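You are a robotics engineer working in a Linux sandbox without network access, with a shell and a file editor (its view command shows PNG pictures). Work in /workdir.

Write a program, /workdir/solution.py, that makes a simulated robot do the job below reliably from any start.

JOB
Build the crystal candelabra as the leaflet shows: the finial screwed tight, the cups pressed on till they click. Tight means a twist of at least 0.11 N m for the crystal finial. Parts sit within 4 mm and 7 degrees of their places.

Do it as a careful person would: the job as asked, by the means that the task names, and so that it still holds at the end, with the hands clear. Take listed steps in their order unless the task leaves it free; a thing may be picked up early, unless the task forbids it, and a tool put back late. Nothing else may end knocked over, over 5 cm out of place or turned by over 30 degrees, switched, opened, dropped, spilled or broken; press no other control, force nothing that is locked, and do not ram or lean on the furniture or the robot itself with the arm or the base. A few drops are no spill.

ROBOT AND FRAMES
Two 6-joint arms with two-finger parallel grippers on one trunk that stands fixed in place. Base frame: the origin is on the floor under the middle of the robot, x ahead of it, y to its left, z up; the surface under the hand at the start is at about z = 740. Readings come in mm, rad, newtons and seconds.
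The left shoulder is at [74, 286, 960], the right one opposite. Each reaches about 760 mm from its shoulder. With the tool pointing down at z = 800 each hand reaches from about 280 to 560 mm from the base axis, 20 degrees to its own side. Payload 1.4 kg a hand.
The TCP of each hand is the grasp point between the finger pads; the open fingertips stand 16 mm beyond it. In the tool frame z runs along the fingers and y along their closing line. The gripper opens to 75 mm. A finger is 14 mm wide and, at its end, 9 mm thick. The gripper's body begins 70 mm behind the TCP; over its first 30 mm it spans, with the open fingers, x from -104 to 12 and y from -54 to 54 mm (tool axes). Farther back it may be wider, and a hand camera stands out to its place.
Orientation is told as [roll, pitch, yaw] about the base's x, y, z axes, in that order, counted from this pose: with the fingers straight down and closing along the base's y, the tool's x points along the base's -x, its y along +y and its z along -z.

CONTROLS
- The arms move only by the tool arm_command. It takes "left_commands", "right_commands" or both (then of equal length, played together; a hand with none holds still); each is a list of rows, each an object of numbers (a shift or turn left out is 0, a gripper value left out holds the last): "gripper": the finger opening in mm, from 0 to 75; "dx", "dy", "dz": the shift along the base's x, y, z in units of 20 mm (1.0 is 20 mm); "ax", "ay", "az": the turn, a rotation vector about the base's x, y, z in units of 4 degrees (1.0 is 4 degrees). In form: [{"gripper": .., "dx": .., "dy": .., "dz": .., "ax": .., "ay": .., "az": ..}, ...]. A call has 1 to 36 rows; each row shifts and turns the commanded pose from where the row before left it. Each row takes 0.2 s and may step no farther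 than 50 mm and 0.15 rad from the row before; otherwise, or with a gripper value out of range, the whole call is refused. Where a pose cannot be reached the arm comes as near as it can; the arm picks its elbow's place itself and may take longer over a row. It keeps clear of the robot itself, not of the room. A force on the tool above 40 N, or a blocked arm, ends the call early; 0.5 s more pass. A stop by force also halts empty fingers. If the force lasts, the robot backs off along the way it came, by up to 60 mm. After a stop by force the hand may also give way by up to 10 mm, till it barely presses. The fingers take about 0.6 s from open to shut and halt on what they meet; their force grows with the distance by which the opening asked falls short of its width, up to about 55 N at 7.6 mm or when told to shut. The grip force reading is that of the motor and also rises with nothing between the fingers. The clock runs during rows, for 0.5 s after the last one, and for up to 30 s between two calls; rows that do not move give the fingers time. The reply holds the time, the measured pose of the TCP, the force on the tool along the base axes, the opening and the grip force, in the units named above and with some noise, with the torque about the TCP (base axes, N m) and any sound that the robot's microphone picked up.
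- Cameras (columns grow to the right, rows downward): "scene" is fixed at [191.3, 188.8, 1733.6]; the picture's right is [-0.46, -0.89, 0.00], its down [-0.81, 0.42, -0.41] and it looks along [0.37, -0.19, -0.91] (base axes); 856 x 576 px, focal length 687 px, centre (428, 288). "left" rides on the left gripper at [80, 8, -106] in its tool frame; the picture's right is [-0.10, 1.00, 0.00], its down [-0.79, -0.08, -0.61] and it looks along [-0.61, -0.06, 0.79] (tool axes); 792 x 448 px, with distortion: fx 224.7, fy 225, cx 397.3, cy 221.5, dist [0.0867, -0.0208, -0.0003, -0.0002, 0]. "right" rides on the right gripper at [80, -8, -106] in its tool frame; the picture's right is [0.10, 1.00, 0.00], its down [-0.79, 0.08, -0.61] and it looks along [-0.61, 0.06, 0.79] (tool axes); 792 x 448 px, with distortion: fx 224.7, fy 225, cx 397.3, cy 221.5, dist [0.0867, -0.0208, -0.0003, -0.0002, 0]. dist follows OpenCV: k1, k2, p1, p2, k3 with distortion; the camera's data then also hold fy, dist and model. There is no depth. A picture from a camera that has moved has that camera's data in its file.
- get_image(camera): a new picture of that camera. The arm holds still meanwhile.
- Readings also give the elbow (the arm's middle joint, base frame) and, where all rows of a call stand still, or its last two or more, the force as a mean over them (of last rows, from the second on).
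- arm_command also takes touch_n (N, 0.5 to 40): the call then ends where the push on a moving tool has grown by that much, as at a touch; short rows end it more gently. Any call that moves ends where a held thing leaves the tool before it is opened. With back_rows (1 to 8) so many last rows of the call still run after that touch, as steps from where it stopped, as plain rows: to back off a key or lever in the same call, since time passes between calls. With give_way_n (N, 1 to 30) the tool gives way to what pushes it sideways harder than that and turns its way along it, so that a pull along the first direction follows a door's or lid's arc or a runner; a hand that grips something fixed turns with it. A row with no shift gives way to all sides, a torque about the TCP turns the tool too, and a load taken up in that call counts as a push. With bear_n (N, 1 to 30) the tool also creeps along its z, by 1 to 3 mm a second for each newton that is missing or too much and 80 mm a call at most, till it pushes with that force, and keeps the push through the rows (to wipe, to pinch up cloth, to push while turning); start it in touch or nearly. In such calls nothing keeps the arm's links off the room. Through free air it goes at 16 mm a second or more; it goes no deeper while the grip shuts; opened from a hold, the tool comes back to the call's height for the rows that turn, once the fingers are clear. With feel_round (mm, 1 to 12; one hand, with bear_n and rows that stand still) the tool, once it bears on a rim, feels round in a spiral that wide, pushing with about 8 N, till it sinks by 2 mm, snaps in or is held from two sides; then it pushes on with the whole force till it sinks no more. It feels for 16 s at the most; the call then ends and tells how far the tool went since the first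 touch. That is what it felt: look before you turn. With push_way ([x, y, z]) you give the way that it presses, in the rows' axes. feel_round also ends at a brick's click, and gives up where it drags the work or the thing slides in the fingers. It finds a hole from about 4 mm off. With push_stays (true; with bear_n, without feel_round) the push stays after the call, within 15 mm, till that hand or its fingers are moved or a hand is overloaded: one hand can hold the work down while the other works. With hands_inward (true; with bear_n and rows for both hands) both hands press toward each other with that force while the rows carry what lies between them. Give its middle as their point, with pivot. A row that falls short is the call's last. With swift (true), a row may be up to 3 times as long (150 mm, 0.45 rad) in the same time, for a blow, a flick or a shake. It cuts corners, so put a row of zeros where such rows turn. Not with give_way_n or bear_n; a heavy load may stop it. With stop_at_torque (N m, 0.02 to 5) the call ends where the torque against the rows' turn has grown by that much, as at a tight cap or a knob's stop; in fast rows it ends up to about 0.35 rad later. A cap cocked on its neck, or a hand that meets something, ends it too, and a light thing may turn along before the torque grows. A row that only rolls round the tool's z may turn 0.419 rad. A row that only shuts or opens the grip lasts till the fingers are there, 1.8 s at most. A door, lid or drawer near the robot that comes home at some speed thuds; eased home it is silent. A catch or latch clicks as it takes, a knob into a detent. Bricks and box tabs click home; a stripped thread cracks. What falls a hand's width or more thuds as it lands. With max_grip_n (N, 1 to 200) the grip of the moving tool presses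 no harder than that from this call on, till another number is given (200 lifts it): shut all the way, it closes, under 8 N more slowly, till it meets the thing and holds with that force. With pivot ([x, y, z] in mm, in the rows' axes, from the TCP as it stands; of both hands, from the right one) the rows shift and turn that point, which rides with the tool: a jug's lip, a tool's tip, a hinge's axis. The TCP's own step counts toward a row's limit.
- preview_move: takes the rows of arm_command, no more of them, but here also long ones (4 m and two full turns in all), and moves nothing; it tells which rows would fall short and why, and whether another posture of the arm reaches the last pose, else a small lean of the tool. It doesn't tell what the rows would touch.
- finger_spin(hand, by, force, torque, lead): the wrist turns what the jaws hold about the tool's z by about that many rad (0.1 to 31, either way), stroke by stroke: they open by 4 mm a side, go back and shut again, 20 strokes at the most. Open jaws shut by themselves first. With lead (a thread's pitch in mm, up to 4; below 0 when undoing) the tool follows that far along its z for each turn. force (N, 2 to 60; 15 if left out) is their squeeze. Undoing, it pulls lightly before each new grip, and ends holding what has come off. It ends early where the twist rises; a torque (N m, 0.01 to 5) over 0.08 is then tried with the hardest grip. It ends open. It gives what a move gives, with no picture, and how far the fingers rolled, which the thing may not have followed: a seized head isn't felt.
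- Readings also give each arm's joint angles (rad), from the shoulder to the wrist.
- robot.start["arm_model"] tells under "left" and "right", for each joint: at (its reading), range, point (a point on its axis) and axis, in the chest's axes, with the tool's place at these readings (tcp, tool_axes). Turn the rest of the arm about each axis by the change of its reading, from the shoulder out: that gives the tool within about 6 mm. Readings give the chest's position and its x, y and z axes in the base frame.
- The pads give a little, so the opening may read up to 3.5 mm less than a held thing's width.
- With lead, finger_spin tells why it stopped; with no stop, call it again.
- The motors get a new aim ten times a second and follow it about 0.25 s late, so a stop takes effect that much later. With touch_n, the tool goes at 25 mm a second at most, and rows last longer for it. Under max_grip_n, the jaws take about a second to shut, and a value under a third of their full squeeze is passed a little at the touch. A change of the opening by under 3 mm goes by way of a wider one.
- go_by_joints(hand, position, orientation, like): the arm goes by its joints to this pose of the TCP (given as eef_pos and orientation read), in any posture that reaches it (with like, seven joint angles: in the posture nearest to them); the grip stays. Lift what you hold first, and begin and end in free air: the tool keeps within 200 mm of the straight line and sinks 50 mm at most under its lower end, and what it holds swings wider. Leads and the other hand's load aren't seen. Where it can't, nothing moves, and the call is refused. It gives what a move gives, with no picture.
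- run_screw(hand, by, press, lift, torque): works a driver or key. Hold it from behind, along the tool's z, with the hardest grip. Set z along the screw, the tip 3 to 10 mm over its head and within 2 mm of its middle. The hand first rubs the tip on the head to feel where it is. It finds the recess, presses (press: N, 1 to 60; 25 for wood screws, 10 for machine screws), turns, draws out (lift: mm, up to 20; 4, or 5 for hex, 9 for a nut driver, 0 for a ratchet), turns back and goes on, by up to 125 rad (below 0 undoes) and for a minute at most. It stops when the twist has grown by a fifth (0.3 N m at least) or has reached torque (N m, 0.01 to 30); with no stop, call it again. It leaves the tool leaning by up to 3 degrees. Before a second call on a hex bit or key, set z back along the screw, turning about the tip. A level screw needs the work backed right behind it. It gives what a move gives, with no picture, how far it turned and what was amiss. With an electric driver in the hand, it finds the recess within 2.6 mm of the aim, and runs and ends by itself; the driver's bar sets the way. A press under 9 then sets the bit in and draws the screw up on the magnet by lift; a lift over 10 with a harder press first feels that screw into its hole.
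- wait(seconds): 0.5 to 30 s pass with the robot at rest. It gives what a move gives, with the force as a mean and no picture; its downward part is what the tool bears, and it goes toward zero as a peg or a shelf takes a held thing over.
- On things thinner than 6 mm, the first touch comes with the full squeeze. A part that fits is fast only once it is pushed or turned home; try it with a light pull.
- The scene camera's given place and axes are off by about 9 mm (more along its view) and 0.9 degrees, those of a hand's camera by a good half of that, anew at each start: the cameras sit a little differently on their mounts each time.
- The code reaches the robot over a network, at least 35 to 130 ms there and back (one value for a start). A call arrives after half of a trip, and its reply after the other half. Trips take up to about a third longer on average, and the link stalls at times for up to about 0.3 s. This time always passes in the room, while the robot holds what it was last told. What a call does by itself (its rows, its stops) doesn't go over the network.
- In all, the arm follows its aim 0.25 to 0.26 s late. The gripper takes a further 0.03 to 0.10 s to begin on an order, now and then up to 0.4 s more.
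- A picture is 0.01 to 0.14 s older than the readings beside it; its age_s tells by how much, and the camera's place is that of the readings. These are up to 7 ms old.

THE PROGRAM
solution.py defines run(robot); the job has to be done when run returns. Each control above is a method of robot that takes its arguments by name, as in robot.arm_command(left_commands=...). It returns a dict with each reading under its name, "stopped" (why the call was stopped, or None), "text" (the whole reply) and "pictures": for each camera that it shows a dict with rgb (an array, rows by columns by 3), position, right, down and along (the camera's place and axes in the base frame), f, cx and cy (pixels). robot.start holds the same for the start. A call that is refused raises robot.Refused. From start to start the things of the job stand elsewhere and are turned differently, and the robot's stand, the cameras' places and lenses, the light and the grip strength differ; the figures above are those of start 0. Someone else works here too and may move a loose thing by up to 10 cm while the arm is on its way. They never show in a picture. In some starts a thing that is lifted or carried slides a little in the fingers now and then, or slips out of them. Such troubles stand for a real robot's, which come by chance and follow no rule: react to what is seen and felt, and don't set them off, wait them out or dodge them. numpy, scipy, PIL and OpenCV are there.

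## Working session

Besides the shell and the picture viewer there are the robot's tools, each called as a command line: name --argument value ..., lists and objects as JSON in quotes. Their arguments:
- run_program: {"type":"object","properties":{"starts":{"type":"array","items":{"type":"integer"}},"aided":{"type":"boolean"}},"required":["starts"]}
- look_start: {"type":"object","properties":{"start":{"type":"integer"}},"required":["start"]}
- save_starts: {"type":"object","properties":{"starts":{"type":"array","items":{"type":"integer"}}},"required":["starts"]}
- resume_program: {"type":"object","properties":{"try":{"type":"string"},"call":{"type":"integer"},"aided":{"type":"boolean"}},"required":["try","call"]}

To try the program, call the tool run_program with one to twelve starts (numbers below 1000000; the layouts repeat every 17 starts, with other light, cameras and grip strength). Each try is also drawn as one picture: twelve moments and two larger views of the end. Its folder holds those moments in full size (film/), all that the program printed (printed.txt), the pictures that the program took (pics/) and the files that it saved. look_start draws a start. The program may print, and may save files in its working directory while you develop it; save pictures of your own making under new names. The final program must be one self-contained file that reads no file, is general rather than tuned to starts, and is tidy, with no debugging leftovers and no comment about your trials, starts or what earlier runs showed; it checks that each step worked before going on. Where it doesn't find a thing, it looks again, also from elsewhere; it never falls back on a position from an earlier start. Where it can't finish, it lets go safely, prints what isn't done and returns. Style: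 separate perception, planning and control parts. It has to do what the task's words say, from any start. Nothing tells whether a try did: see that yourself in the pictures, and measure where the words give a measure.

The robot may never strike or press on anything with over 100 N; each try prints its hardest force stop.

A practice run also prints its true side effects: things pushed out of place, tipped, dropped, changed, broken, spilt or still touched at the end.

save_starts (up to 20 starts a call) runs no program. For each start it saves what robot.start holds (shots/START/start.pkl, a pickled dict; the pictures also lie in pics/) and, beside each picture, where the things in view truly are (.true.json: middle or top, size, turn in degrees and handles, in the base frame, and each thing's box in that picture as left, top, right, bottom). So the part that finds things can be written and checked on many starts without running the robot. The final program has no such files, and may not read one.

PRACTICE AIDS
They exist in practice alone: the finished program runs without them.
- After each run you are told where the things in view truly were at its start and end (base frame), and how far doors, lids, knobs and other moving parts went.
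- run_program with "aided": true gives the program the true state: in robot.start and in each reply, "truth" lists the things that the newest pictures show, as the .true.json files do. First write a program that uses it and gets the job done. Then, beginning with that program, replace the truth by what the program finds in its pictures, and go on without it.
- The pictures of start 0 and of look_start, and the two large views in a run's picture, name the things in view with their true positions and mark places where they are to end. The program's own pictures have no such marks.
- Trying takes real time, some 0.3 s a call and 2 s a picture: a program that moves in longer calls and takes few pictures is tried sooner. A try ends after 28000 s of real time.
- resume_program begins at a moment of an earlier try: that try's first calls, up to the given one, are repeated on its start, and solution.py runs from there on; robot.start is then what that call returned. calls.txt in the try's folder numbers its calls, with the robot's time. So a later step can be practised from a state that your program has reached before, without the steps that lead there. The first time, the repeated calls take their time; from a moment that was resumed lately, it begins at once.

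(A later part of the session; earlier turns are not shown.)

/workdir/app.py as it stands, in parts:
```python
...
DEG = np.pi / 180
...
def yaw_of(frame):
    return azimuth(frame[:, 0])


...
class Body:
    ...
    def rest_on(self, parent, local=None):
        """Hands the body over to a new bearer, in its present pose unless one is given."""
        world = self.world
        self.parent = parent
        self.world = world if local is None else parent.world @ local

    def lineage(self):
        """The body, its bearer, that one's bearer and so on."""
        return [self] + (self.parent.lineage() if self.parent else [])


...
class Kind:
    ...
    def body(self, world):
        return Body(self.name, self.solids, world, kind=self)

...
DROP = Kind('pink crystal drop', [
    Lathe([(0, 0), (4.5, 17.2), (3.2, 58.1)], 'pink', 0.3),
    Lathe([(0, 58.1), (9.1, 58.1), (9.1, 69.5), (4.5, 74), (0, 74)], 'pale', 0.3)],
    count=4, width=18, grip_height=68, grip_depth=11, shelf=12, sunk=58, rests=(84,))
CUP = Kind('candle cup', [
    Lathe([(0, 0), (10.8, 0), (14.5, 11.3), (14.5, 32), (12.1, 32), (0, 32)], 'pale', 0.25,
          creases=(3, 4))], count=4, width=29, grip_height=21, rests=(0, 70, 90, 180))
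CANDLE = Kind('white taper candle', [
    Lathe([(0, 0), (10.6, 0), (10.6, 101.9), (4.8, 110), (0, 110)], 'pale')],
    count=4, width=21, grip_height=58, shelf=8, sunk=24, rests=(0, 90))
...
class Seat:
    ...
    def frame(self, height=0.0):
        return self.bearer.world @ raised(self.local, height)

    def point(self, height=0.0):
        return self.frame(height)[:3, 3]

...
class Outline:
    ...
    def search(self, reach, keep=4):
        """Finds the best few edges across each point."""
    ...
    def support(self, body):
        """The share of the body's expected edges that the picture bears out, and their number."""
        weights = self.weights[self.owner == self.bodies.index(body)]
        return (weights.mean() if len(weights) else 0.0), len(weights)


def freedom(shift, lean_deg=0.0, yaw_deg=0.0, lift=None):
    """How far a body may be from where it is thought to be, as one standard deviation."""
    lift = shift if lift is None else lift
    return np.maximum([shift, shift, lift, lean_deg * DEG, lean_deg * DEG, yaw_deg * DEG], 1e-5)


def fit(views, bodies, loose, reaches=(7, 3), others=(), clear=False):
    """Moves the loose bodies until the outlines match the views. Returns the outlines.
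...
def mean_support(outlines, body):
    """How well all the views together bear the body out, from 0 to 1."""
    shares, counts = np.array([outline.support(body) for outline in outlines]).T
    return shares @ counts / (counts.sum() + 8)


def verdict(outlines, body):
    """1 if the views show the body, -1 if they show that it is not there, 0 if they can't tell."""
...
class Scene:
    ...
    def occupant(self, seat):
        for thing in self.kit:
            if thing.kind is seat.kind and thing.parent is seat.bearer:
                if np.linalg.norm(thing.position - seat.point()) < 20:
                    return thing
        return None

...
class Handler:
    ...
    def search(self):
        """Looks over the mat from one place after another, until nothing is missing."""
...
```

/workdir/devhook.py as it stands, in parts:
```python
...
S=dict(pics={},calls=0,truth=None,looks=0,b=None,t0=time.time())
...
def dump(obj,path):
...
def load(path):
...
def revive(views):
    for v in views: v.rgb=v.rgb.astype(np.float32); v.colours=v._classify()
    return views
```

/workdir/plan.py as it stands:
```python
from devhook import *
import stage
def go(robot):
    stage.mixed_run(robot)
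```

```bash
cd /workdir && cat src/30_fit.py; cat t31.py
```

```text
# ======================================================================= perception

# How much it counts against an edge that the same colour goes on beyond it.
SAME_COLOUR = {'dark': 0.97, 'pale': 0.3}


def step_up(value, low, high):
    return np.clip((value - low) / (high - low), 0, 1)


class View:
    """One picture, with the body that stands for its camera and those that cover part of it."""

    def __init__(self, picture, camera):
        self.camera, self.covers = camera, []
        self.rgb = picture['rgb'].astype(np.float32)
        self.size = np.array(self.rgb.shape[1::-1])
        self.focal = np.array([picture['f'], picture.get('fy', picture['f'])])
        self.middle = np.array([picture['cx'], picture['cy']]) - 0.5
        self.lens = np.array(picture.get('dist', np.zeros(5)), float)
        self.colours = self._classify()

    def _classify(self):
        """For each of the kit's colours, how well each pixel matches it, from 0 to 1.

        Odd is whatever stands out from its surroundings.
        """
        smooth = cv2.GaussianBlur(self.rgb, (0, 0), 0.6) + 3
        red, green, blue = np.moveaxis(np.log(smooth), 2, 0)
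        warm, purple, light = red - blue, (red + blue) / 2 - green, smooth.max(axis=2)
        pale = (light < 245) & (np.abs(purple) < 0.12) & (warm < 0.4) & (warm > -0.15)
        pale &= light >= np.percentile(light[pale], 75) if pale.any() else False
        white = np.median(light[pale]) if pale.any() else 180.0
        if pale.any():
            warm = warm - np.clip(np.median(warm[pale]), 0.05, 0.3)
            purple = purple - np.clip(np.median(purple[pale]), -0.08, 0.03)
        glare = step_up(light, 235, 250)
        black = step_up(light / white, 0.2, 0.13)
        felt = step_up(purple, 0.1, 0.2) * step_up(warm, 0.3, 0.15) * step_up(warm, -0.6, -0.45)
        dim = step_up(light / white, 0.55, 0.4) * step_up(np.abs(warm), 0.4, 0.25) * (1 - felt)
        coarse = cv2.resize(np.uint8(self.rgb), tuple(self.size // 4), interpolation=cv2.INTER_AREA)
        around = cv2.resize(cv2.medianBlur(coarse, 19), tuple(self.size)).astype(np.float32)
        return {
            'odd': step_up(np.abs(np.log((smooth + 7) / (around + 10))).max(axis=2), 0.08, 0.25),
            'felt': felt,
            'gold': np.maximum(step_up(warm, 0.45, 0.7) * step_up(purple, 0.08, 0.0), 0.4 * glare),
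            'wood': step_up(warm, 0.25, 0.45) * step_up(purple, 0.12, 0.04),
            'pink': step_up(purple, 0.2, 0.32) * step_up(warm, 0.15, 0.3),
            'dark': np.maximum(dim, black),
            'pale': step_up(purple, 0.22, 0.12) * step_up(warm, 0.5, 0.3),
        }

    def project(self, points):
        """Pixels of world points; far outside the picture for points beyond the lens's field."""
        local = unplace(self.camera.world, points)
        depth = np.maximum(local[..., 2], 1e-3)
        x, y = local[..., 0] / depth, local[..., 1] / depth
        square = x * x + y * y
        k1, k2, p1, p2 = self.lens[:4]
        gain = 1 + square * (k1 + k2 * square)
        pixels = np.stack([x * gain + 2 * p1 * x * y + p2 * (square + 2 * x * x),
                           y * gain + 2 * p2 * x * y + p1 * (square + 2 * y * y)], -1)
        return np.where(square[..., None] < 3.3, pixels * self.focal + self.middle, -1e4)

    def pixel_rates(self, points):
        """How the pixels change with the points: an array of 2 x 3 matrices."""
        base = self.project(points)
        return np.stack([self.project(points + 0.01 * axis) - base for axis in np.eye(3)], -1) * 100

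    def rays(self, pixels):
        matrix = np.array([[self.focal[0], 0, self.middle[0]], [0, self.focal[1], self.middle[1]],
                           [0, 0, 1]])
        flat = cv2.undistortPointsIter(np.array(pixels, float).reshape(-1, 1, 2), matrix, self.lens,
                                       None, None, (cv2.TERM_CRITERIA_COUNT, 20, 0))[:, 0]
        return np.c_[flat, np.ones(len(flat))] @ self.camera.world[:3, :3].T

    def on_level(self, pixels, height):
        rays = self.rays(pixels)
        eye = self.camera.position
        return eye + rays * ((height - eye[2]) / np.minimum(rays[:, 2], -1e-3))[:, None]

    def shows(self, pixels, border=3):
        return ((pixels > border) & (pixels < self.size - 1 - border)).all(axis=-1)

    def read(self, image, pixels):
        """The image's values at the pixels, an array of rows by columns by 2."""
        pixels = pixels.astype(np.float32)
        return cv2.remap(image, pixels[..., 0], pixels[..., 1], cv2.INTER_LINEAR,
                         borderMode=cv2.BORDER_REPLICATE)

    def hidden(self, points, bodies, owners=None):
        bodies = [None if body is self.camera else body for body in [*bodies, *self.covers]]
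        return behind(self.camera.position, points, bodies, owners)


def behind(viewpoint, points, bodies, owners=None):
    """Which of the points lie behind one of the bodies. Owners tells whose point each is."""
    hidden = np.zeros(len(points), bool)
    distance = np.linalg.norm(points - viewpoint, axis=1)
    for index, body in enumerate(bodies):
        if body is None:
            continue
        frame = body.world
        eye, local = unplace(frame, viewpoint), unplace(frame, points)
        rays = (local - eye) / distance[:, None]
        own = owners == index if owners is not None else np.zeros(len(points), bool)
        for solid in body.solids:
            if solid.hollow:
                continue
            offset = solid.centre - eye
            along = np.clip(rays @ offset, 0, distance)
            near = offset @ offset - 2 * along * (rays @ offset) + along ** 2
            near = (near < (solid.radius + 3) ** 2) & ~hidden
            for chosen, grow in ((near & own, -0.3), (near & ~own, 1.2)):
                if chosen.any():
                    ends = local[chosen] - rays[chosen] * (1.0 if grow < 0 else 6.0)
                    hidden[chosen] = solid.hides(eye, ends, grow)
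    return hidden


class Outline:
    """The edges that a view should show of the bodies, as points with normals in the picture."""

    def __init__(self, view, bodies, others=(), spacing=3.5, clear=False):
        self.view, self.bodies = view, list(bodies)
        rows, self.solids = [np.zeros((0, 11))], []
        for index, body in enumerate(self.bodies):
            frame = body.world
            eye = unplace(frame, view.camera.position)
            for solid in body.solids:
                if solid.slack is None:
                    continue
                away = max(np.linalg.norm(solid.centre - eye), 60)
                parts = solid.outline(eye, spacing * away / view.focal[0])
                labels = np.tile((index, len(self.solids)), (len(parts[0]), 1))
                self.solids.append(solid)
                rows.append(np.c_[place(frame, parts[0]), parts[1] @ frame[:3, :3].T,
                                  parts[2] @ frame[:3, :3].T, labels])
        rows = np.vstack(rows)
        rows = rows[view.shows(view.project(rows[:, :3]))]
        if not clear:
            rows = rows[~view.hidden(rows[:, :3], self.bodies + list(others), rows[:, 9])]
        self.points, self.owner, self.solid = rows[:, :3], *rows[:, 9:].T.astype(int)
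        self.pixels, rates = view.project(self.points), view.pixel_rates(self.points)
        self.normal = unit(np.einsum('nij,nj->ni', rates, rows[:, 3:6])[:, ::-1] * (1, -1))
        self.rate = np.einsum('ni,nij->nj', self.normal, rates)
        side = np.einsum('nj,nj->n', self.rate, rows[:, 6:9])
        self.normal[side < 0] *= -1
        self.rate[side < 0] *= -1
        self.rim = side != 0
        slack = np.array([self.solids[k].slack for k in self.solid])
        self.noise = np.hypot(0.4, slack * np.linalg.norm(self.rate, axis=1))
        self.colour = np.array([self.solids[k].colour or '' for k in self.solid])
        self.frames = [body.world for body in self.bodies]
        self.found = self.trust = self.weights = None

    def evidence(self, reach):
        """Offsets along the normals, and how much each looks like the edge that is sought."""
        offsets = np.arange(-reach - 1, reach + 1.01, 0.5)
        if not len(self.points):
            return offsets[2:-2], *np.zeros((2, 0, len(offsets) - 4))
        line = self.pixels[:, None] + offsets[:, None] * self.normal[:, None]
        beside = 1.3 * self.normal[:, None, ::-1] * (1, -1)
        profile = sum(self.view.read(self.view.rgb, line + k * beside) for k in (-1, 0, 1)) / 3
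        change = np.linalg.norm(profile[:, 3:] - profile[:, :-3], axis=2)
        contrast = (change[:, 1:] + change[:, :-1]) / 2
        level = 5 + 0.06 * profile[:, 2:-2].mean(axis=2)
        trust = contrast ** 2 / (contrast ** 2 + level ** 2)
        trust *= np.sqrt(contrast / (contrast.max(axis=1, keepdims=True) + 1e-6))
        line = line[:, 2:-2]
        for colour, match in self.view.colours.items():
            chosen = (self.colour == colour) & self.rim
            if chosen.any():
                depth = 1.8 * self.normal[chosen, None]
                inside = self.view.read(match, line[chosen] - depth)
                outside = self.view.read(match, line[chosen] + depth)
                goes_on = SAME_COLOUR.get(colour, 0.6) * outside * inside
                trust[chosen] *= (0.1 + 0.9 * inside) * (1 - goes_on)
        return offsets[2:-2], contrast, trust * self.view.shows(line, 1)

    def search(self, reach, keep=4):
        """Finds the best few edges across each point."""
        offsets, contrast, trust = self.evidence(reach)
        before, here, after = contrast[:, :-2], contrast[:, 1:-1], contrast[:, 2:]
        trust = trust[:, 1:-1] * ((here > before) & (here >= after))
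        curvature = np.minimum(before - 2 * here + after, -1e-6)
        peak = offsets[1:-1] + 0.25 * (before - after) / curvature
        best = np.argsort(-trust, axis=1)[:, :keep]
        self.found = np.clip(np.take_along_axis(peak, best, 1), -reach, reach)
        self.trust = np.take_along_axis(trust, best, 1)

    def misfit(self, blur):
        """With the bodies where they are now: the points, their pixel errors and their weights."""
        points = self.points.copy()
        for index, body in enumerate(self.bodies):
            chosen = self.owner == index
            points[chosen] = place(body.world @ inverse(self.frames[index]), points[chosen])
        moved = np.einsum('ni,ni->n', self.view.project(points) - self.pixels, self.normal)
        errors = self.found - moved[:, None]
        odds = self.trust * np.exp(-0.5 * errors ** 2 / (blur ** 2 + self.noise[:, None] ** 2))
        total = odds.sum(axis=1) + 1e-12
        return points, (odds * errors).sum(axis=1) / total, total / (total + 0.15)

    def jacobian(self, points, body):
        """How the points' pixels move across the edges with a step of the body."""
        sign = np.array([body in other.lineage() for other in self.bodies], float)[self.owner]
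        sign -= body in self.view.camera.lineage()
        return sign[:, None] * np.c_[self.rate, np.cross(points - body.position, self.rate)]

    def settle(self):
        """Notes how well the picture bears out each point, with the bodies where they are now."""
        self.weights = self.misfit(0.6)[2]

    def quality(self):
        return self.weights.sum() / (len(self.weights) + 1)

    def support(self, body):
        """The share of the body's expected edges that the picture bears out, and their number."""
        weights = self.weights[self.owner == self.bodies.index(body)]
        return (weights.mean() if len(weights) else 0.0), len(weights)


def freedom(shift, lean_deg=0.0, yaw_deg=0.0, lift=None):
    """How far a body may be from where it is thought to be, as one standard deviation."""
    lift = shift if lift is None else lift
    return np.maximum([shift, shift, lift, lean_deg * DEG, lean_deg * DEG, yaw_deg * DEG], 1e-5)


def fit(views, bodies, loose, reaches=(7, 3), others=(), clear=False):
    """Moves the loose bodies until the outlines match the views. Returns the outlines.

    The others only hide things. With clear, nothing does.
    """
    start = {body: body.local for body in loose}
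    prior = np.concatenate(list(loose.values())) ** -2.0
    for reach in reaches:
        outlines = [Outline(view, bodies, others, clear=clear) for view in views]
        for outline in outlines:
            outline.search(reach)
        for blur in np.geomspace(reach / 2, max(reach / 8, 0.5), 6):
            drift = [difference(body.world, (body.parent.world if body.parent else np.eye(4))
                                @ start[body]) for body in loose]
            matrix, vector = np.diag(prior), -prior * np.concatenate(drift)
            for outline in outlines:
                points, errors, weights = outline.misfit(blur)
                jacobian = np.hstack([outline.jacobian(points, body) for body in loose])
                weighted = jacobian.T * weights / (3 * outline.noise ** 2 + blur ** 2)
                matrix += weighted @ jacobian
                vector += weighted @ errors
            steps = np.linalg.solve(matrix, vector).reshape(-1, 6)
            for body, step in sorted(zip(loose, steps), key=lambda pair: -len(pair[0].lineage())):
                body.world = stepped(body.world, step)
    for body, deviation in zip(loose, np.sqrt(np.diag(np.linalg.inv(matrix))).reshape(-1, 6)):
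        body.doubt = deviation
    for outline in outlines:
        outline.settle()
    return outlines


def mean_support(outlines, body):
    """How well all the views together bear the body out, from 0 to 1."""
    shares, counts = np.array([outline.support(body) for outline in outlines]).T
    return shares @ counts / (counts.sum() + 8)


def verdict(outlines, body):
    """1 if the views show the body, -1 if they show that it is not there, 0 if they can't tell."""
    shares, counts = np.array([outline.support(body) for outline in outlines]).T
    if counts.sum() < 16:
        return 0
    usual = np.array([max(outline.quality(), 0.55) for outline in outlines])
    ratio = shares @ counts / (usual @ counts)
    return 1 if ratio > 0.72 else -1 if ratio < 0.58 else 0


def choose_guess(views, body, guesses, slack, others):
    """Fits the body from each guess at its pose, leaves it at the best and returns its support.

    The first guess is the expected one. It stands unless another is clearly better.
    """
    results = []
    for guess in guesses:
        body.local = guess
        support = mean_support(fit(views, [body], {body: slack}, (9, 4), others), body)
        results.append((support + 0.04 * (not results), body.local))
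        if results[0][0] > 0.72:
            break
    support, body.local = max(results, key=first)
    return support
# replay a stock, list the finds with scores and the truth
import sys; from devhook import *
import devhook; devhook.LOG=open('/dev/null','w'); devhook.dump=lambda *a:None
for f in sys.argv[1:]:
    b,views,least,fallen,truth=load(f); S['b']=b; revive(views); sc=b.scene
    f1=Scene.strewn; miss=list(sc.missing); print(f,'missing',[t.name.split()[-1] for t in miss],least,fallen)
    def strewn(self,views,kind,*a):
        r=f1(self,views,kind,*a); print('  ',kind.name.split()[-1][:4],[(round(float(s),2),*kind.middle(x.world)[:2].round().astype(int).tolist(),round(lean_of(x.world)/DEG)) for s,x in sorted(r,key=first,reverse=True)[:5]]); return r
    Scene.strewn=strewn; t=time.time(); r0=sc.rack.position.copy(); sc.take_stock(views,least,fallen); Scene.strewn=f1
    print('   => %.0fs'%(time.time()-t),'rack moved',sc.rack.position-r0,[(t.name.split()[-1],t.kind.middle(t.world).round().tolist(),round(lean_of(t.world)/DEG)) if t not in sc.missing else t.name for t in miss])
    print('   truth',[(t['name'].split()[-1],t['centre'],t['tilt']) for t in truth if any(m.name in t['name'] for m in miss) and t['centre'][2]<790 or 'foot' in t['name']],'foot',sc.foot.position,flush=True)
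```

```bash
cd /workdir && export OMP_NUM_THREADS=1 OPENBLAS_NUM_THREADS=1; cat > t41.py <<'E'
import sys; from devhook import *
import devhook; devhook.LOG=open('/dev/null','w'); devhook.dump=lambda *a:None
out=[]
for f in sys.argv[2:]:
    b,views,least,fallen,truth=load(f); S['b']=b; sc=b.scene
    if sc.crown.parent is not sc.foot or sc.crown not in sc.things: continue
    revive(views)
    def sup(thing):
        keep=thing.local
        others=[o for o in sc.things if o is not thing]
        o=fit(views,[thing],{thing:freedom(1,lift=0)},(4,3),others); thing.local=keep
        return round(float(mean_support(o,thing)),2),verdict(o,thing),sum(x.support(thing)[1] for x in o)
    rows=[]
    for st in (0,1):
        if st:
            was=sc.foot.world,sc.crown.local
            mine=[t for t in sc.things if sc.foot in t.lineage()]
            fit(views,mine,{sc.foot:freedom(2,0.25,lift=0),sc.crown:freedom(0.4,0.4,3)},(10,5,3),[t for t in sc.things if t not in mine])
            mv=np.r_[(sc.foot.position-was[0][:3,3])[:2],(yaw_of(sc.crown.local)-yaw_of(was[1]))/DEG]
        for s in sc.seats:
            if s.kind in (DROP,CANDLE):
                t=sc.occupant(s); occ=t is not None
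                if s.kind is CANDLE and not any(c.kind is CUP and np.linalg.norm(c.position-s.point())<30 for c in sc.things): continue
                if not occ: t=s.kind.body(s.frame()); t.rest_on(s.bearer)
                out.append((f,st,s.kind.name.split()[-1],occ,s.point().round(),*sup(t)))
    print(f,mv,flush=True)
pickle.dump(out,open(sys.argv[1],'wb'))
E
ls runs/036_*/looks/stock_* runs/039_*/looks/stock_* runs/038_*/looks/stock_* 2>/dev/null | wc -l
ls runs/036_*/looks/stock_* runs/039_*/looks/stock_* runs/038_*/looks/stock_* > /tmp/stocks.txt
(python3 t41.py /tmp/o1.pkl $(sed -n '1~2p' /tmp/stocks.txt) > /tmp/o1.txt 2>&1 & python3 t41.py /tmp/o2.pkl $(sed -n '2~2p' /tmp/stocks.txt) > /tmp/o2.txt 2>&1; wait); cat /tmp/o1.txt /tmp/o2.txt | wc -l; cat /tmp/o1.txt /tmp/o2.txt | awk '{print}' | sort | sed 's/runs.//; s/looks.stock_//' | column -c 200 | head -60
```

```text
228
143bash: column: command not found
```

```bash
cd /workdir && cat > t42.py <<'E'
import pickle,numpy as np
o=pickle.load(open('/tmp/o1.pkl','rb'))+pickle.load(open('/tmp/o2.pkl','rb'))
for k in ('drop','candle'):
  for st in (0,1):
    for occ in (True,False):
        r=[x for x in o if x[1]==st and x[2]==k and x[3]==occ and x[7]>=16]
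        v=np.array([x[5] for x in r]); print(k,'refit' if st else 'plain','present' if occ else 'absent',len(v),np.percentile(v,[0,2,10,50,90,98,100]).round(2))
for x in o:
    if x[1]==1 and x[7]>=16 and ((x[3] and x[5]<.36) or (not x[3] and x[5]>.3)): print(x[0][5:].replace('looks/stock_',''),*x[2:])
E
python3 t42.py; grep -h . /tmp/o1.txt /tmp/o2.txt | python3 -c "
import sys,re
for l in sys.stdin:
    m=re.search(r'\[(.*)\]',l)
    if m:
        v=[float(x) for x in m[1].split()]
        if max(abs(v[0]),abs(v[1]))>1.5 or abs(v[2])>1.5: print(l[5:].rstrip())
    else: print(l.rstrip())
"
```

```text
drop plain present 406 [0.31 0.41 0.5  0.63 0.7  0.73 0.76]
drop plain absent 127 [0.11 0.12 0.14 0.21 0.27 0.3  0.34]
drop refit present 405 [0.19 0.43 0.5  0.63 0.7  0.73 0.75]
drop refit absent 127 [0.1  0.12 0.15 0.2  0.26 0.31 0.34]
candle plain present 100 [0.24 0.36 0.52 0.66 0.71 0.73 0.73]
candle plain absent 122 [0.14 0.18 0.22 0.29 0.41 0.43 0.69]
candle refit present 100 [0.3  0.46 0.53 0.67 0.71 0.73 0.73]
candle refit absent 123 [0.16 0.17 0.2  0.28 0.41 0.42 0.7 ]
036_start206/672.pkl drop True [543.  35. 839.] 0.31 1 16
038_start400/631.pkl candle False [496.  76. 908.] 0.4 1 29
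038_start400/631.pkl candle False [485. -93. 908.] 0.41 1 40
038_start403/628.pkl candle False [505.  83. 909.] 0.36 1 46
038_start403/628.pkl candle False [475. -84. 909.] 0.36 0 93
038_start405/634.pkl candle False [508.  84. 911.] 0.4 1 31
038_start405/634.pkl candle False [471. -81. 911.] 0.35 0 92
038_start406/241.pkl drop False [455. -57. 839.] 0.34 0 99
038_start406/901.pkl candle False [526.  67. 904.] 0.35 1 20
038_start407/441.pkl drop False [541.  18. 843.] 0.32 1 30
038_start407/695.pkl candle False [504.  65. 909.] 0.33 1 21
038_start407/695.pkl candle False [ 477. -103.  909.] 0.31 0 65
039_start411/779.pkl candle False [491. -90. 908.] 0.38 1 45
039_start411/779.pkl candle False [498.  80. 908.] 0.37 1 37
039_start411/815.pkl candle False [491. -90. 908.] 0.38 1 46
039_start411/815.pkl candle False [498.  80. 908.] 0.33 1 37
039_start411/845.pkl candle False [498.  80. 908.] 0.42 1 68
039_start411/893.pkl candle False [491. -90. 908.] 0.38 1 45
039_start411/893.pkl candle False [498.  80. 908.] 0.36 1 37
039_start411/917.pkl candle False [498.  80. 908.] 0.41 1 67
039_start412/614.pkl candle False [504.  83. 911.] 0.37 1 47
039_start416/547.pkl drop False [449. -48. 845.] 0.31 0 100
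039_start417/603.pkl candle False [577. -21. 911.] 0.34 1 18
039_start417/685.pkl candle False [ 490. -103.  911.] 0.41 1 46
039_start417/735.pkl candle False [ 490. -103.  911.] 0.33 0 72
039_start417/735.pkl candle False [496.  66. 911.] 0.42 1 89
039_start417/789.pkl candle False [ 490. -103.  911.] 0.37 1 43
039_start417/789.pkl candle False [496.  67. 911.] 0.4 1 38
039_start417/840.pkl candle False [ 490. -103.  911.] 0.41 1 49
039_start417/840.pkl candle False [497.  67. 911.] 0.38 1 35
039_start417/875.pkl candle False [ 490. -103.  911.] 0.38 1 43
039_start417/875.pkl candle False [497.  67. 911.] 0.41 1 37
039_start418/765.pkl candle True [575. -35. 910.] 0.3 0 65
039_start418/765.pkl drop True [532. -78. 845.] 0.32 1 20
039_start418/886.pkl candle True [ 467. -138.  911.] 0.31 0 51
039_start419/781.pkl candle False [498.  80. 912.] 0.34 0 55
039_start419/781.pkl candle False [493. -90. 912.] 0.38 1 57
038_start401/176.pkl drop False [448. -66. 844.] 0.31 0 98
038_start402/630.pkl candle False [489.  76. 908.] 0.33 0 61
038_start402/630.pkl candle False [499. -94. 907.] 0.37 1 29
038_start404/667.pkl candle False [491. -94. 912.] 0.32 0 45
038_start404/667.pkl candle False [501.  76. 912.] 0.33 1 33
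038_start406/831.pkl candle False [527.  68. 905.] 0.36 1 16
038_start406/873.pkl candle False [526.  67. 905.] 0.33 0 75
039_start411/707.pkl candle False [498.  80. 908.] 0.38 1 34
039_start411/766.pkl candle False [498.  80. 908.] 0.41 1 66
039_start411/803.pkl candle False [491. -90. 908.] 0.31 0 74
039_start411/803.pkl candle False [498.  80. 908.] 0.4 1 72
039_start411/857.pkl candle False [491. -90. 908.] 0.37 1 45
039_start411/857.pkl candle False [498.  80. 908.] 0.41 1 36
039_start411/881.pkl candle False [491. -90. 908.] 0.31 0 79
039_start411/881.pkl candle False [498.  80. 908.] 0.41 1 74
039_start411/929.pkl candle False [491. -90. 908.] 0.31 0 44
039_start411/929.pkl candle False [498.  80. 908.] 0.37 1 31
039_start417/672.pkl candle False [ 490. -103.  911.] 0.38 1 59
039_start417/748.pkl candle False [ 490. -103.  911.] 0.39 1 45
039_start417/748.pkl candle False [496.  66. 911.] 0.38 1 37
039_start417/776.pkl candle False [578. -22. 910.] 0.33 1 19
039_start417/776.pkl candle False [497.  67. 911.] 0.38 0 87
039_start417/825.pkl candle False [578. -22. 910.] 0.32 1 16
039_start417/825.pkl candle False [497.  67. 911.] 0.36 0 86
039_start417/862.pkl candle False [497.  67. 911.] 0.41 1 89
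039_start418/709.pkl candle False [ 481. -116.  910.] 0.34 1 34
039_start418/835.pkl drop True [455. -85. 844.] 0.27 -1 102
039_start418/835.pkl drop True [542. -84. 843.] 0.19 -1 17
039_start418/898.pkl candle False [572. -79. 910.] 0.65 1 48
039_start418/949.pkl candle False [406. -34. 911.] 0.7 1 120
039_start417/looks/stock_510.pkl [-2.  -1.6  0.6]
039_start418/looks/stock_765.pkl [0.9 0.  1.6]
039_start418/looks/stock_773.pkl [1.1 1.1 4. ]
039_start418/looks/stock_835.pkl [-4.5  7.4 -0.6]
```

```bash
cd /workdir && grep -n -B6 -A8 'follow rack \[ 536.  -233.3  748.2\] True' runs/039_start416/dev.log | cut -c1-210; grep -n -B3 -A5 '## follow foot' runs/039_start417/dev.log | cut -c1-210; grep -l 'not seen in its place' runs/*/printed.txt
```

```text
966-596 t1308.8 r n7 d[ -3.1   1.5 -55.4   0.1   1.    0.4] at[ 410.4 -304.9  774.3] lag[ 3.1  0.7  4.6 -0.1 -0.5  0.3] F[-0.5, -0.5, 1.7] T[0.01, 0.05, 0.02] w38.4 g0.0   
967-597 t1309.8 r n2 d[ 2.2 -0.9 -1.5 -0.  -0.  -0.1] at[ 408.7 -304.8  771. ] lag[-0.8  1.8  2.8 -0.1  0.   0.5] F[-0.8, -0.8, 0.1] T[0.02, -0.01, -0.02] w38.4 g0.1   
968-598 t1310.9 r n2 d[ 1.4 -0.9 -2.6  0.   0.2 -0.1] at[ 411.6 -305.6  768.2] lag[ 0.7  1.8  2.6 -0.1 -0.3  0.5] F[-0.6, 0.1, 0.7] T[-0.03, -0.01, 0.0] w38.4 g0.0   
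969-599 t1311.9 r n2 d[-3.2 -0.1  0.8  0.   0.2 -0. ] at[ 408.4 -305.6  766.6] lag[ 0.7  2.   0.2 -0.1 -0.1  0.6] F[1.0, 0.2, -0.8] T[-0.02, 0.02, -0.02] w38.4 g0.1   
970-600 t1313.6 r n1 d[0. 0. 0. 0. 0. 0.] at[ 409.  -305.9  766.9] lag[ 1.3  1.7  0.5  0.1 -0.2  0.4] F[-1.4, 0.1, -0.6] T[-0.01, -0.03, 0.0] w16.3 g36.4 {'max_grip_n': 40.0}  
971-601 t1315.4 r n6 d[ 3.   2.1 29.8  0.1 -0.5  0.4] at[ 408.9 -304.2  794.7] lag[-1.7  1.3 -1.5  0.2  0.4  0.2] F[-0.7, -0.5, -1.1] T[0.0, 0.01, 0.01] w16.3 g36.9   
972:## follow rack [ 536.  -233.3  748.2] True [ 609.6 -239.8  748.2]
973-  LOOK 153 cpu2.6 r q0.71/518 d[ 0.4 -0.8  0.   0.1  0.  -0.1]
974-     foot 0.61/65 moved[-0.9 -0.6  0.  -0.1  0.   0. ] +-[0.3 0.5 0.  0.1 0.2 0. ] at[495.5  -9.6 748.2] lean0.7 [([497.0, -7.0, 838.0], -96.0, 0)]
975-     pink crystal drop 0.77/79 moved[ 1.7  0.1 -1.7  0.1 -0.3  0. ] +-[0.7 0.1 1.2 0.7 0.7 0. ] at[ 343.5 -307.1  777.1] lean83.9 err[ 2.2 -0.1 -1.1] true[379.0, -305.0, 782.0] tilt84 yaw81.0
976-     crown 0.84/5 moved[ 0.3 -0.3  0.1 -0.3  0.   1.1] +-[0.3 0.4 0.3 0.3 0.4 0.6] at[494.7  -9.8 872.6] lean0.5 err[-1.5 -1.   0.2] true[497.0, -7.0, 894.0] tilt0 yaw-5.0
977-603 t1321.0 l n8 d[-154.2 -176.8  -10.3  -11.6  -14.2   22.5] at[340.7 -13.  967.9] lag[ 0.5  1.9 -0.6  0.1  0.5 -0.1] F[2.2, -2.6, 1.4] T[0.03, 0.05, -0.01] w74.4 g0.1   
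978-604 t1327.4 r n27 d[ 30.4 239.1 191.9  55.9 -68.5  65.9] at[443.5 -64.  991.6] lag[ 2.4  2.4  3.4  0.2 -0.6  0.1] F[-0.8, -0.3, 0.6] T[0.0, 0.09, 0.01] w16.3 g37.0   
979-  LOOK 154 cpu1.4 l q0.59/1015 d[-1.  -1.8 -1.9  0.3 -0.2 -0.1] r q0.69/353 d[-0.1 -3.3 -1.  -0.2  0.2  0.1]
980-     LOW rack@610,-240:0.38/149 candle@535,-155:0.22/29 candle@535,-211:0.10/23
783-## stock [] [('drop', [395.0, 315.0, 751.0], 84)]
784-481 t1006.0 l n17 d[   0.7  157.1 -143.4   51.9   27.9  -98. ] at[356.7 245.9 817. ] lag[-4.7 -2.8 -0.7 -0.3 -0.2  0.3] F[-0.2, -0.2, -1.1] T[0.03, 0.05, 0.01] w37.8 g0.0   
785-## pick pink crystal drop [394.7 314.6 751.2] lean 84 left [-115.3  -34. ]
786:## follow foot [493.3 -17.3 748.3] True [500.9 -29.8 748.3]
787-  LOOK 109 cpu1.4 l q0.75/167 d[-0.2 -1.7 -0.7  0.1 -0.4  0.3]
788-     pink crystal drop 0.82/61 moved[-0.9 -0.2 -0.   0.  -0.   0.2] +-[0.4 0.5 0.  0.  0.  0.4] at[393.8 314.4 751.2] lean84.0 err[-9.8 10.8  0.8] true[378.0, 281.0, 754.0] tilt84 yaw164.0
789-483 t1009.7 l n7 d[ -1.6   0.7 -48.2  -0.2   0.1   0.2] at[356.1 248.4 769. ] lag[-3.7 -1.  -0.5 -0.3 -0.4  0. ] F[1.0, -1.9, 0.9] T[-0.09, 0.04, -0.01] w37.8 g0.1   
790-484 t1011.0 l n3 d[ 8.6 -1.4 -1.7 -0.4 -0.6  0.8] at[360.2 248.2 768.9] lag[-8.2  0.2  1.1  0.3  0.3 -0.2] F[-1.2, 0.3, 2.1] T[-0.02, 0.02, -0.01] w37.8 g0.2   
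791-485 t1012.0 l n2 d[ 1.7  0.2 -2.4  0.1  0.1  0.2] at[362.  247.6 768.8] lag[-8.1 -0.5  3.4  0.6  0.6 -0.5] F[-5.0, -0.8, 6.8] T[-0.32, 0.0, -0.18] w37.6 g0.0   
--
820-  LOOK 113 cpu1.0 r q0.62/1049 d[ 3.4  1.   0.6 -0.3  1.  -0. ]
821-     LOW foot@495,-25:0.19/49
822-507 t1053.4 r n10 d[-114.   256.6    2.4   -0.9   -0.9  -10.2] at[343.1 -58.8 936.3] lag[-0.1  0.7 -0.7  0.5  0.3  0.6] F[-1.4, -1.6, -1.2] T[0.01, 0.01, 0.05] w19.8 g0.0   
823:## follow foot [495.1 -25.2 748.3] True [495.4 -17.  748.3]
824-  LOOK 114 cpu2.6 r q0.70/953 d[-1.  -1.4  0.2  0.2 -0.2  0.2]
825-509 t1058.5 r n8 d[ 148.8 -129.1   36.8    0.8    2.    20. ] at[ 489.4 -186.6  971.6] lag[-2.6  2.1 -2.2 -0.1  0.2  0. ] F[-5.3, 0.0, -1.0] T[0.02, -0.04, 0.0] w19.8 g0.0   
826-  LOOK 115 cpu1.4 r q0.66/964 d[ 1.7 -0.4 -0.5  0.1  0.2 -0. ]
827-follow rack [ 534.4 -244.   748.3] True [ 533.7 -244.2  748.3]
828-## stock [] [('drop', [363.0, 327.0, 751.0], 84)]
```

```bash
cd /workdir && cat t21.py; sed -n '1,118p' src/20_kit.py
```

```text
# replays a look
import sys,pickle,time,devhook
from devhook import *
def load_look(folder,n):
    b,arms,loose,a,k,truth=load(f'runs/{folder}/looks/{n:03d}.pkl'); pics,_=pickle.load(open(f'runs/{folder}/looks/{n:03d}.pics','rb'))
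    for p in pics.values(): p['rgb']=cv2.imdecode(p['rgb'],1)
    b.link.picture=lambda c:pics[c]
    return b,arms,loose,a,k
if __name__=='__main__':
    b,arms,loose,a,k=load_look(sys.argv[1],int(sys.argv[2])); sc=b.scene
    print([x.doubt()/U for x in arms]); pred=[x.gripper.world for x in arms]
    v=sc.views(arms); o0=[Outline(x,[sc.mat]+sc.things,sc.hands()) for x in v]; [o.search(3) for o in o0]; ims=[paint(o) for o in o0]
    t=time.process_time(); out=sc.look(arms,loose,*a,**k)
    print([(round(o.quality(),2),difference(x.gripper.world,p)/U) for o,x,p in zip(out,arms,pred)],time.process_time()-t)
    cv2.imwrite('tmp/a.png',cv2.resize(np.vstack(ims+[paint(o) for o in out]),None,fx=.6,fy=.6,interpolation=cv2.INTER_AREA)[...,::-1])
# ========================================================== the kit and the grippers


class Kind:
    """A kind of part: its shape, standing on the origin, and how a hand holds it.

    The fingers close on its axis at grip_height, grip_depth beyond the TCP. Its width there is
    width. In the kit it stands shelf above the mat and sunk deep in the rack. Rests lists the
    leans, in degrees, at which it can stay on the mat.
    """

    def __init__(self, name, solids, count=1, width=0.0, grip_height=0.0, grip_depth=4.0,
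                 squeeze=40.0, shelf=0.0, sunk=0.0, yaw_period=None, weight=0.0, rests=(0,)):
        self.name, self.solids, self.count, self.width = name, solids, count, width
        self.grip_height, self.grip_depth, self.squeeze = grip_height, grip_depth, squeeze
        self.shelf, self.sunk, self.yaw_period, self.weight = shelf, sunk, yaw_period, weight
        self.rests = np.array(rests) * DEG
        self.skin = np.vstack([solid.skin() for solid in solids])
        self.radius = np.linalg.norm(self.skin[:, :2], axis=1).max()
        self.height = self.skin[:, 2].max()
        self.envelope = [prism(self.radius, 0, self.height)]

    def body(self, world):
        return Body(self.name, self.solids, world, kind=self)

    def resting(self, lean):
        """Its pose on a floor, with its middle over the origin and its top leaning towards x."""
        frame = pose(rotation=turn((0, lean, 0))) @ pose(-UP * self.height / 2)
        return raised(frame, -self.lowest(frame))

    def middle(self, frame):
        return place(frame, UP * self.height / 2)

    def lowest(self, frame):
        return place(frame, self.skin)[:, 2].min()

    def flipped(self, frame):
        return frame @ pose(UP * self.height, turn((0, np.pi, 0)))


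PAN_RADIUS, PAN_HEIGHT, PIN_HEIGHT = 85.0, 26.4, 32.7
RING_RADIUS, RING_HEIGHT = 62.0, 31.0
COLLAR_HEIGHT, ROD_HEIGHT, SOCKET_DEPTH = 34.5, 180.0, 20.0
THREAD_PITCH, THREAD_LENGTH = 1.0, 5.5
MAT_SIZE, MAT_THICKNESS = np.array([295.7, 696.0]), 8.0
TABLE_HEIGHT = 745.0


def crown_solids():
    solids = [Lathe([(0, 0), (12.6, 0), (12.6, 43.5), (0, 43.5)], 'gold')]
    arm = [(10, 16), (37.8, 4.6), (58.8, 4.1), (77.9, 8.9), (87.7, 22.7)]
    branch = [(10, 11.9), (29.9, 16.3), (51.5, 28.2)]
    for quarter in range(4):
        out, between = heading(quarter * np.pi / 2), heading((quarter + 0.5) * np.pi / 2)
        solids += [
            Lathe([(0, 24.9), (17.4, 24.9), (17.4, PAN_HEIGHT), (0, PAN_HEIGHT)], 'gold',
                  at=out * PAN_RADIUS),
            Lathe([(2.8, PAN_HEIGHT), (2.8, PIN_HEIGHT), (0, PIN_HEIGHT)], slack=0.3,
                  at=out * PAN_RADIUS),
            Lathe([(0, 25.1), (10.2, 25.1), (10.2, RING_HEIGHT), (0, RING_HEIGHT)], 'gold',
                  at=between * RING_RADIUS)]
        for way, line, radius in ((out, arm, 3.4), (between, branch, 2.2)):
            points = [way * r + UP * z for r, z in line]
            solids += [tube(a, b, radius, 'gold') for a, b in zip(points, points[1:])]
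    return solids


MAT_CORNERS = np.array([(1, -1, 0), (1, 1, 0), (-1, 1, 0), (-1, -1, 0)]) * np.r_[MAT_SIZE / 2, 0]
MAT = [Wire([a, b], unit(a + b), 'felt', 0.2)
       for a, b in zip(MAT_CORNERS, np.roll(MAT_CORNERS, 1, 0))]
RACK = Kind('rack', [
    block((-15.8, 15.8), (-106, 106), (60.1, 69.9), 'wood'),
    block((-15.8, 96.3), (-106, 106), (0, 8.3), 'wood'),
    block((-15.8, 15.8), (-106, -96.8), (8.3, 60.1), 'wood'),
    block((-15.8, 15.8), (96.8, 106), (8.3, 60.1), 'wood'),
    block((52.8, 96.3), (-106, 106), (8.3, 31.5), 'wood')], yaw_period=2 * np.pi)
FOOT = Kind('foot', [
    Lathe([(0, 0), (60, 0), (60, 13.7), (56.5, 16.2), (52.7, 18.5), (16.9, 24.9),
           (11.7, COLLAR_HEIGHT), (0, COLLAR_HEIGHT)], 'gold'),
    Lathe([(2.9, COLLAR_HEIGHT), (2.9, 168), (2.7, 168), (2.7, 178), (1.6, ROD_HEIGHT),
           (0, ROD_HEIGHT)])])
BALL = Kind('crystal ball bead', [
    Lathe([(0, 0), (10.7, 0), (19.6, 10.3), (19.6, 23.7), (10.7, 34), (0, 34)], 'pale', 0.5)],
    width=39, grip_height=17, squeeze=25, rests=(0, 49, 90))
SPACER = Kind('rhinestone spacer', [
    Lathe([(0, 0), (14.1, 0), (14.1, 13), (5, 13), (0, 13)], 'pale', 0.3, creases=(2, 3))],
    width=28.5, grip_height=10, grip_depth=11, squeeze=25, rests=(0, 90))
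BARREL = Kind('pink barrel bead', [
    Lathe([(0, 0), (9.7, 0), (14.1, 12.4), (14.1, 31.6), (9.7, 44), (0, 44)], 'pink', 0.3)],
    width=28, grip_height=22, squeeze=25, rests=(0, 90))
CROWN = Kind('crown', crown_solids(), width=25, grip_height=37, grip_depth=7, yaw_period=np.pi / 2,
             weight=1.8)
FINIAL = Kind('crystal finial', [
    Lathe([(0, 0), (10.7, 0), (8.8, 16.8)], 'gold'),
    Lathe([(8.8, 16.8), (14.6, 20), (14.6, 32), (8.4, 39), (0, 39)], 'pale', 0.6)],
    width=29.5, grip_height=26, rests=(0, 78, 90, 180))
DROP = Kind('pink crystal drop', [
    Lathe([(0, 0), (4.5, 17.2), (3.2, 58.1)], 'pink', 0.3),
    Lathe([(0, 58.1), (9.1, 58.1), (9.1, 69.5), (4.5, 74), (0, 74)], 'pale', 0.3)],
    count=4, width=18, grip_height=68, grip_depth=11, shelf=12, sunk=58, rests=(84,))
CUP = Kind('candle cup', [
    Lathe([(0, 0), (10.8, 0), (14.5, 11.3), (14.5, 32), (12.1, 32), (0, 32)], 'pale', 0.25,
          creases=(3, 4))], count=4, width=29, grip_height=21, rests=(0, 70, 90, 180))
CANDLE = Kind('white taper candle', [
    Lathe([(0, 0), (10.6, 0), (10.6, 101.9), (4.8, 110), (0, 110)], 'pale')],
    count=4, width=21, grip_height=58, shelf=8, sunk=24, rests=(0, 90))
BEADS = (BALL, SPACER, BARREL)
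LEAFLET_ORDER = BEADS + (CROWN, FINIAL, DROP, CUP, CANDLE)


class Seat:
    """A place for one part of a kind on the thing that bears it.

    The part's base enters depth above its place. Tilts lists the hand's tilts, the best first.
    """

    def __init__(self, kind, bearer, local, depth, tilts=()):
        self.kind, self.bearer, self.local, self.depth = kind, bearer, local, depth
```

View /workdir/runs/039_start416/looks/153.jpg

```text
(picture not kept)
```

```bash
cd /workdir && python3 - <<'E'
import re,glob,numpy as np
v=[]
for f in glob.glob('runs/03[689]_*/dev.log'):
    for l in open(f):
        m=re.match(r'(\d+) t([\d.]+) (\w) n(\d+) d\[(.*?)\] at\[(.*?)\] lag\[(.*?)\] F\[(.*?)\]',l)
        if m and int(m[4])<36 and 'stopped' not in l and 'short' not in l:
            d=np.array(m[5].split(),float); g=np.array(m[7].split(),float)
            if np.linalg.norm(d[:3])>75: v.append((np.linalg.norm(g[:3]),f[5:17],m[1],g.tolist(),m[8]))
v.sort(reverse=True); print(len(v),np.percentile([x[0] for x in v],[50,90,99,99.9]))
for x in v[:22]: print(x)
E
```

```text
2907 [  3.47850543   6.44158364  12.14279762 294.73876894]
(np.float64(360.81944238081184), '039_start414', '45', [99.1, -298.1, 177.5, -0.8, -0.8, -22.0], '-4.1, 3.4, -1.3')
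(np.float64(307.0158790681681), '039_start418', '409', [-188.3, 214.5, 113.1, 1.0, 0.4, 25.5], '-0.9, -1.6, -2.8')
(np.float64(298.9959197046006), '039_start418', '694', [-118.4, 172.0, 214.0, -1.0, 1.1, 58.5], '1.4, 1.0, 1.2')
(np.float64(294.29707779724896), '039_start411', '175', [77.5, 210.6, 190.4, -0.3, 0.3, 22.6], '-3.2, -1.9, -1.5')
(np.float64(276.2934309751139), '039_start411', '569', [82.9, 183.8, 188.9, 4.9, -1.6, -43.7], '-4.8, -2.7, -1.2')
(np.float64(242.19533438941386), '039_start412', '108', [57.3, -117.3, 204.0, -0.1, -0.0, -10.5], '-3.2, 1.4, -1.5')
(np.float64(236.4664458226579), '039_start417', '545', [89.9, 125.1, 179.4, -1.6, -0.4, -26.8], '-1.6, -0.7, -0.5')
(np.float64(221.31016696030935), '039_start419', '50', [28.7, -173.7, 134.1, -0.6, -0.5, -14.5], '-0.6, 1.4, -0.5')
(np.float64(198.99834170163328), '039_start417', '71', [-12.3, -111.6, 164.3, 0.1, 0.5, 2.4], '0.9, 0.0, -1.7')
(np.float64(168.99698222157699), '039_start415', '109', [27.9, -73.9, 149.4, -0.1, -0.3, -7.2], '-1.7, 0.8, -2.8')
(np.float64(148.90298855295015), '039_start410', '78', [-0.8, -0.5, 148.9, 0.0, 0.3, -0.4], '0.5, 1.2, -1.8')
(np.float64(138.049302787084), '039_start410', '528', [-3.1, 2.0, 138.0, 0.1, 0.2, 0.2], '0.3, -0.3, -0.7')
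(np.float64(126.17682037521789), '039_start416', '438', [-74.7, 89.7, 47.9, 0.0, 0.2, 10.2], '3.4, 0.2, 1.4')
(np.float64(124.31982947221252), '039_start412', '599', [-16.5, 73.9, 98.6, -0.5, 0.6, -9.0], '-2.9, -1.1, -2.0')
(np.float64(105.87865696163699), '039_start415', '422', [-33.0, 85.2, 53.5, -0.4, 0.1, 22.8], '-0.5, 0.2, -0.6')
(np.float64(97.27224681274716), '039_start419', '369', [18.1, 64.2, 70.8, -0.3, 0.5, 7.7], '-0.7, -1.2, -0.9')
(np.float64(73.6886015608927), '039_start418', '857', [2.4, 2.7, 73.6, 1.7, -14.9, 1.3], '-5.0, -1.8, 10.1')
(np.float64(69.69677180472564), '039_start418', '797', [-1.8, 3.2, 69.6, 2.4, -13.8, 1.0], '-1.0, -0.5, 11.1')
(np.float64(20.442357985320577), '039_start418', '980', [-0.5, -4.2, -20.0, -0.1, 0.2, -0.6], '0.8, -0.5, 0.4')
(np.float64(20.404411287758343), '039_start418', '982', [-1.3, -1.6, -20.3, -0.0, 0.4, 0.2], '2.2, -1.0, 1.6')
(np.float64(19.19505144562004), '039_start418', '946', [-0.4, -2.7, -19.0, 0.1, -0.2, -0.6], '-1.1, -0.8, -0.4')
(np.float64(18.96997627831938), '039_start418', '941', [0.3, -1.6, -18.9, 0.3, 0.0, 0.1], '-2.1, -0.6, -3.0')
```

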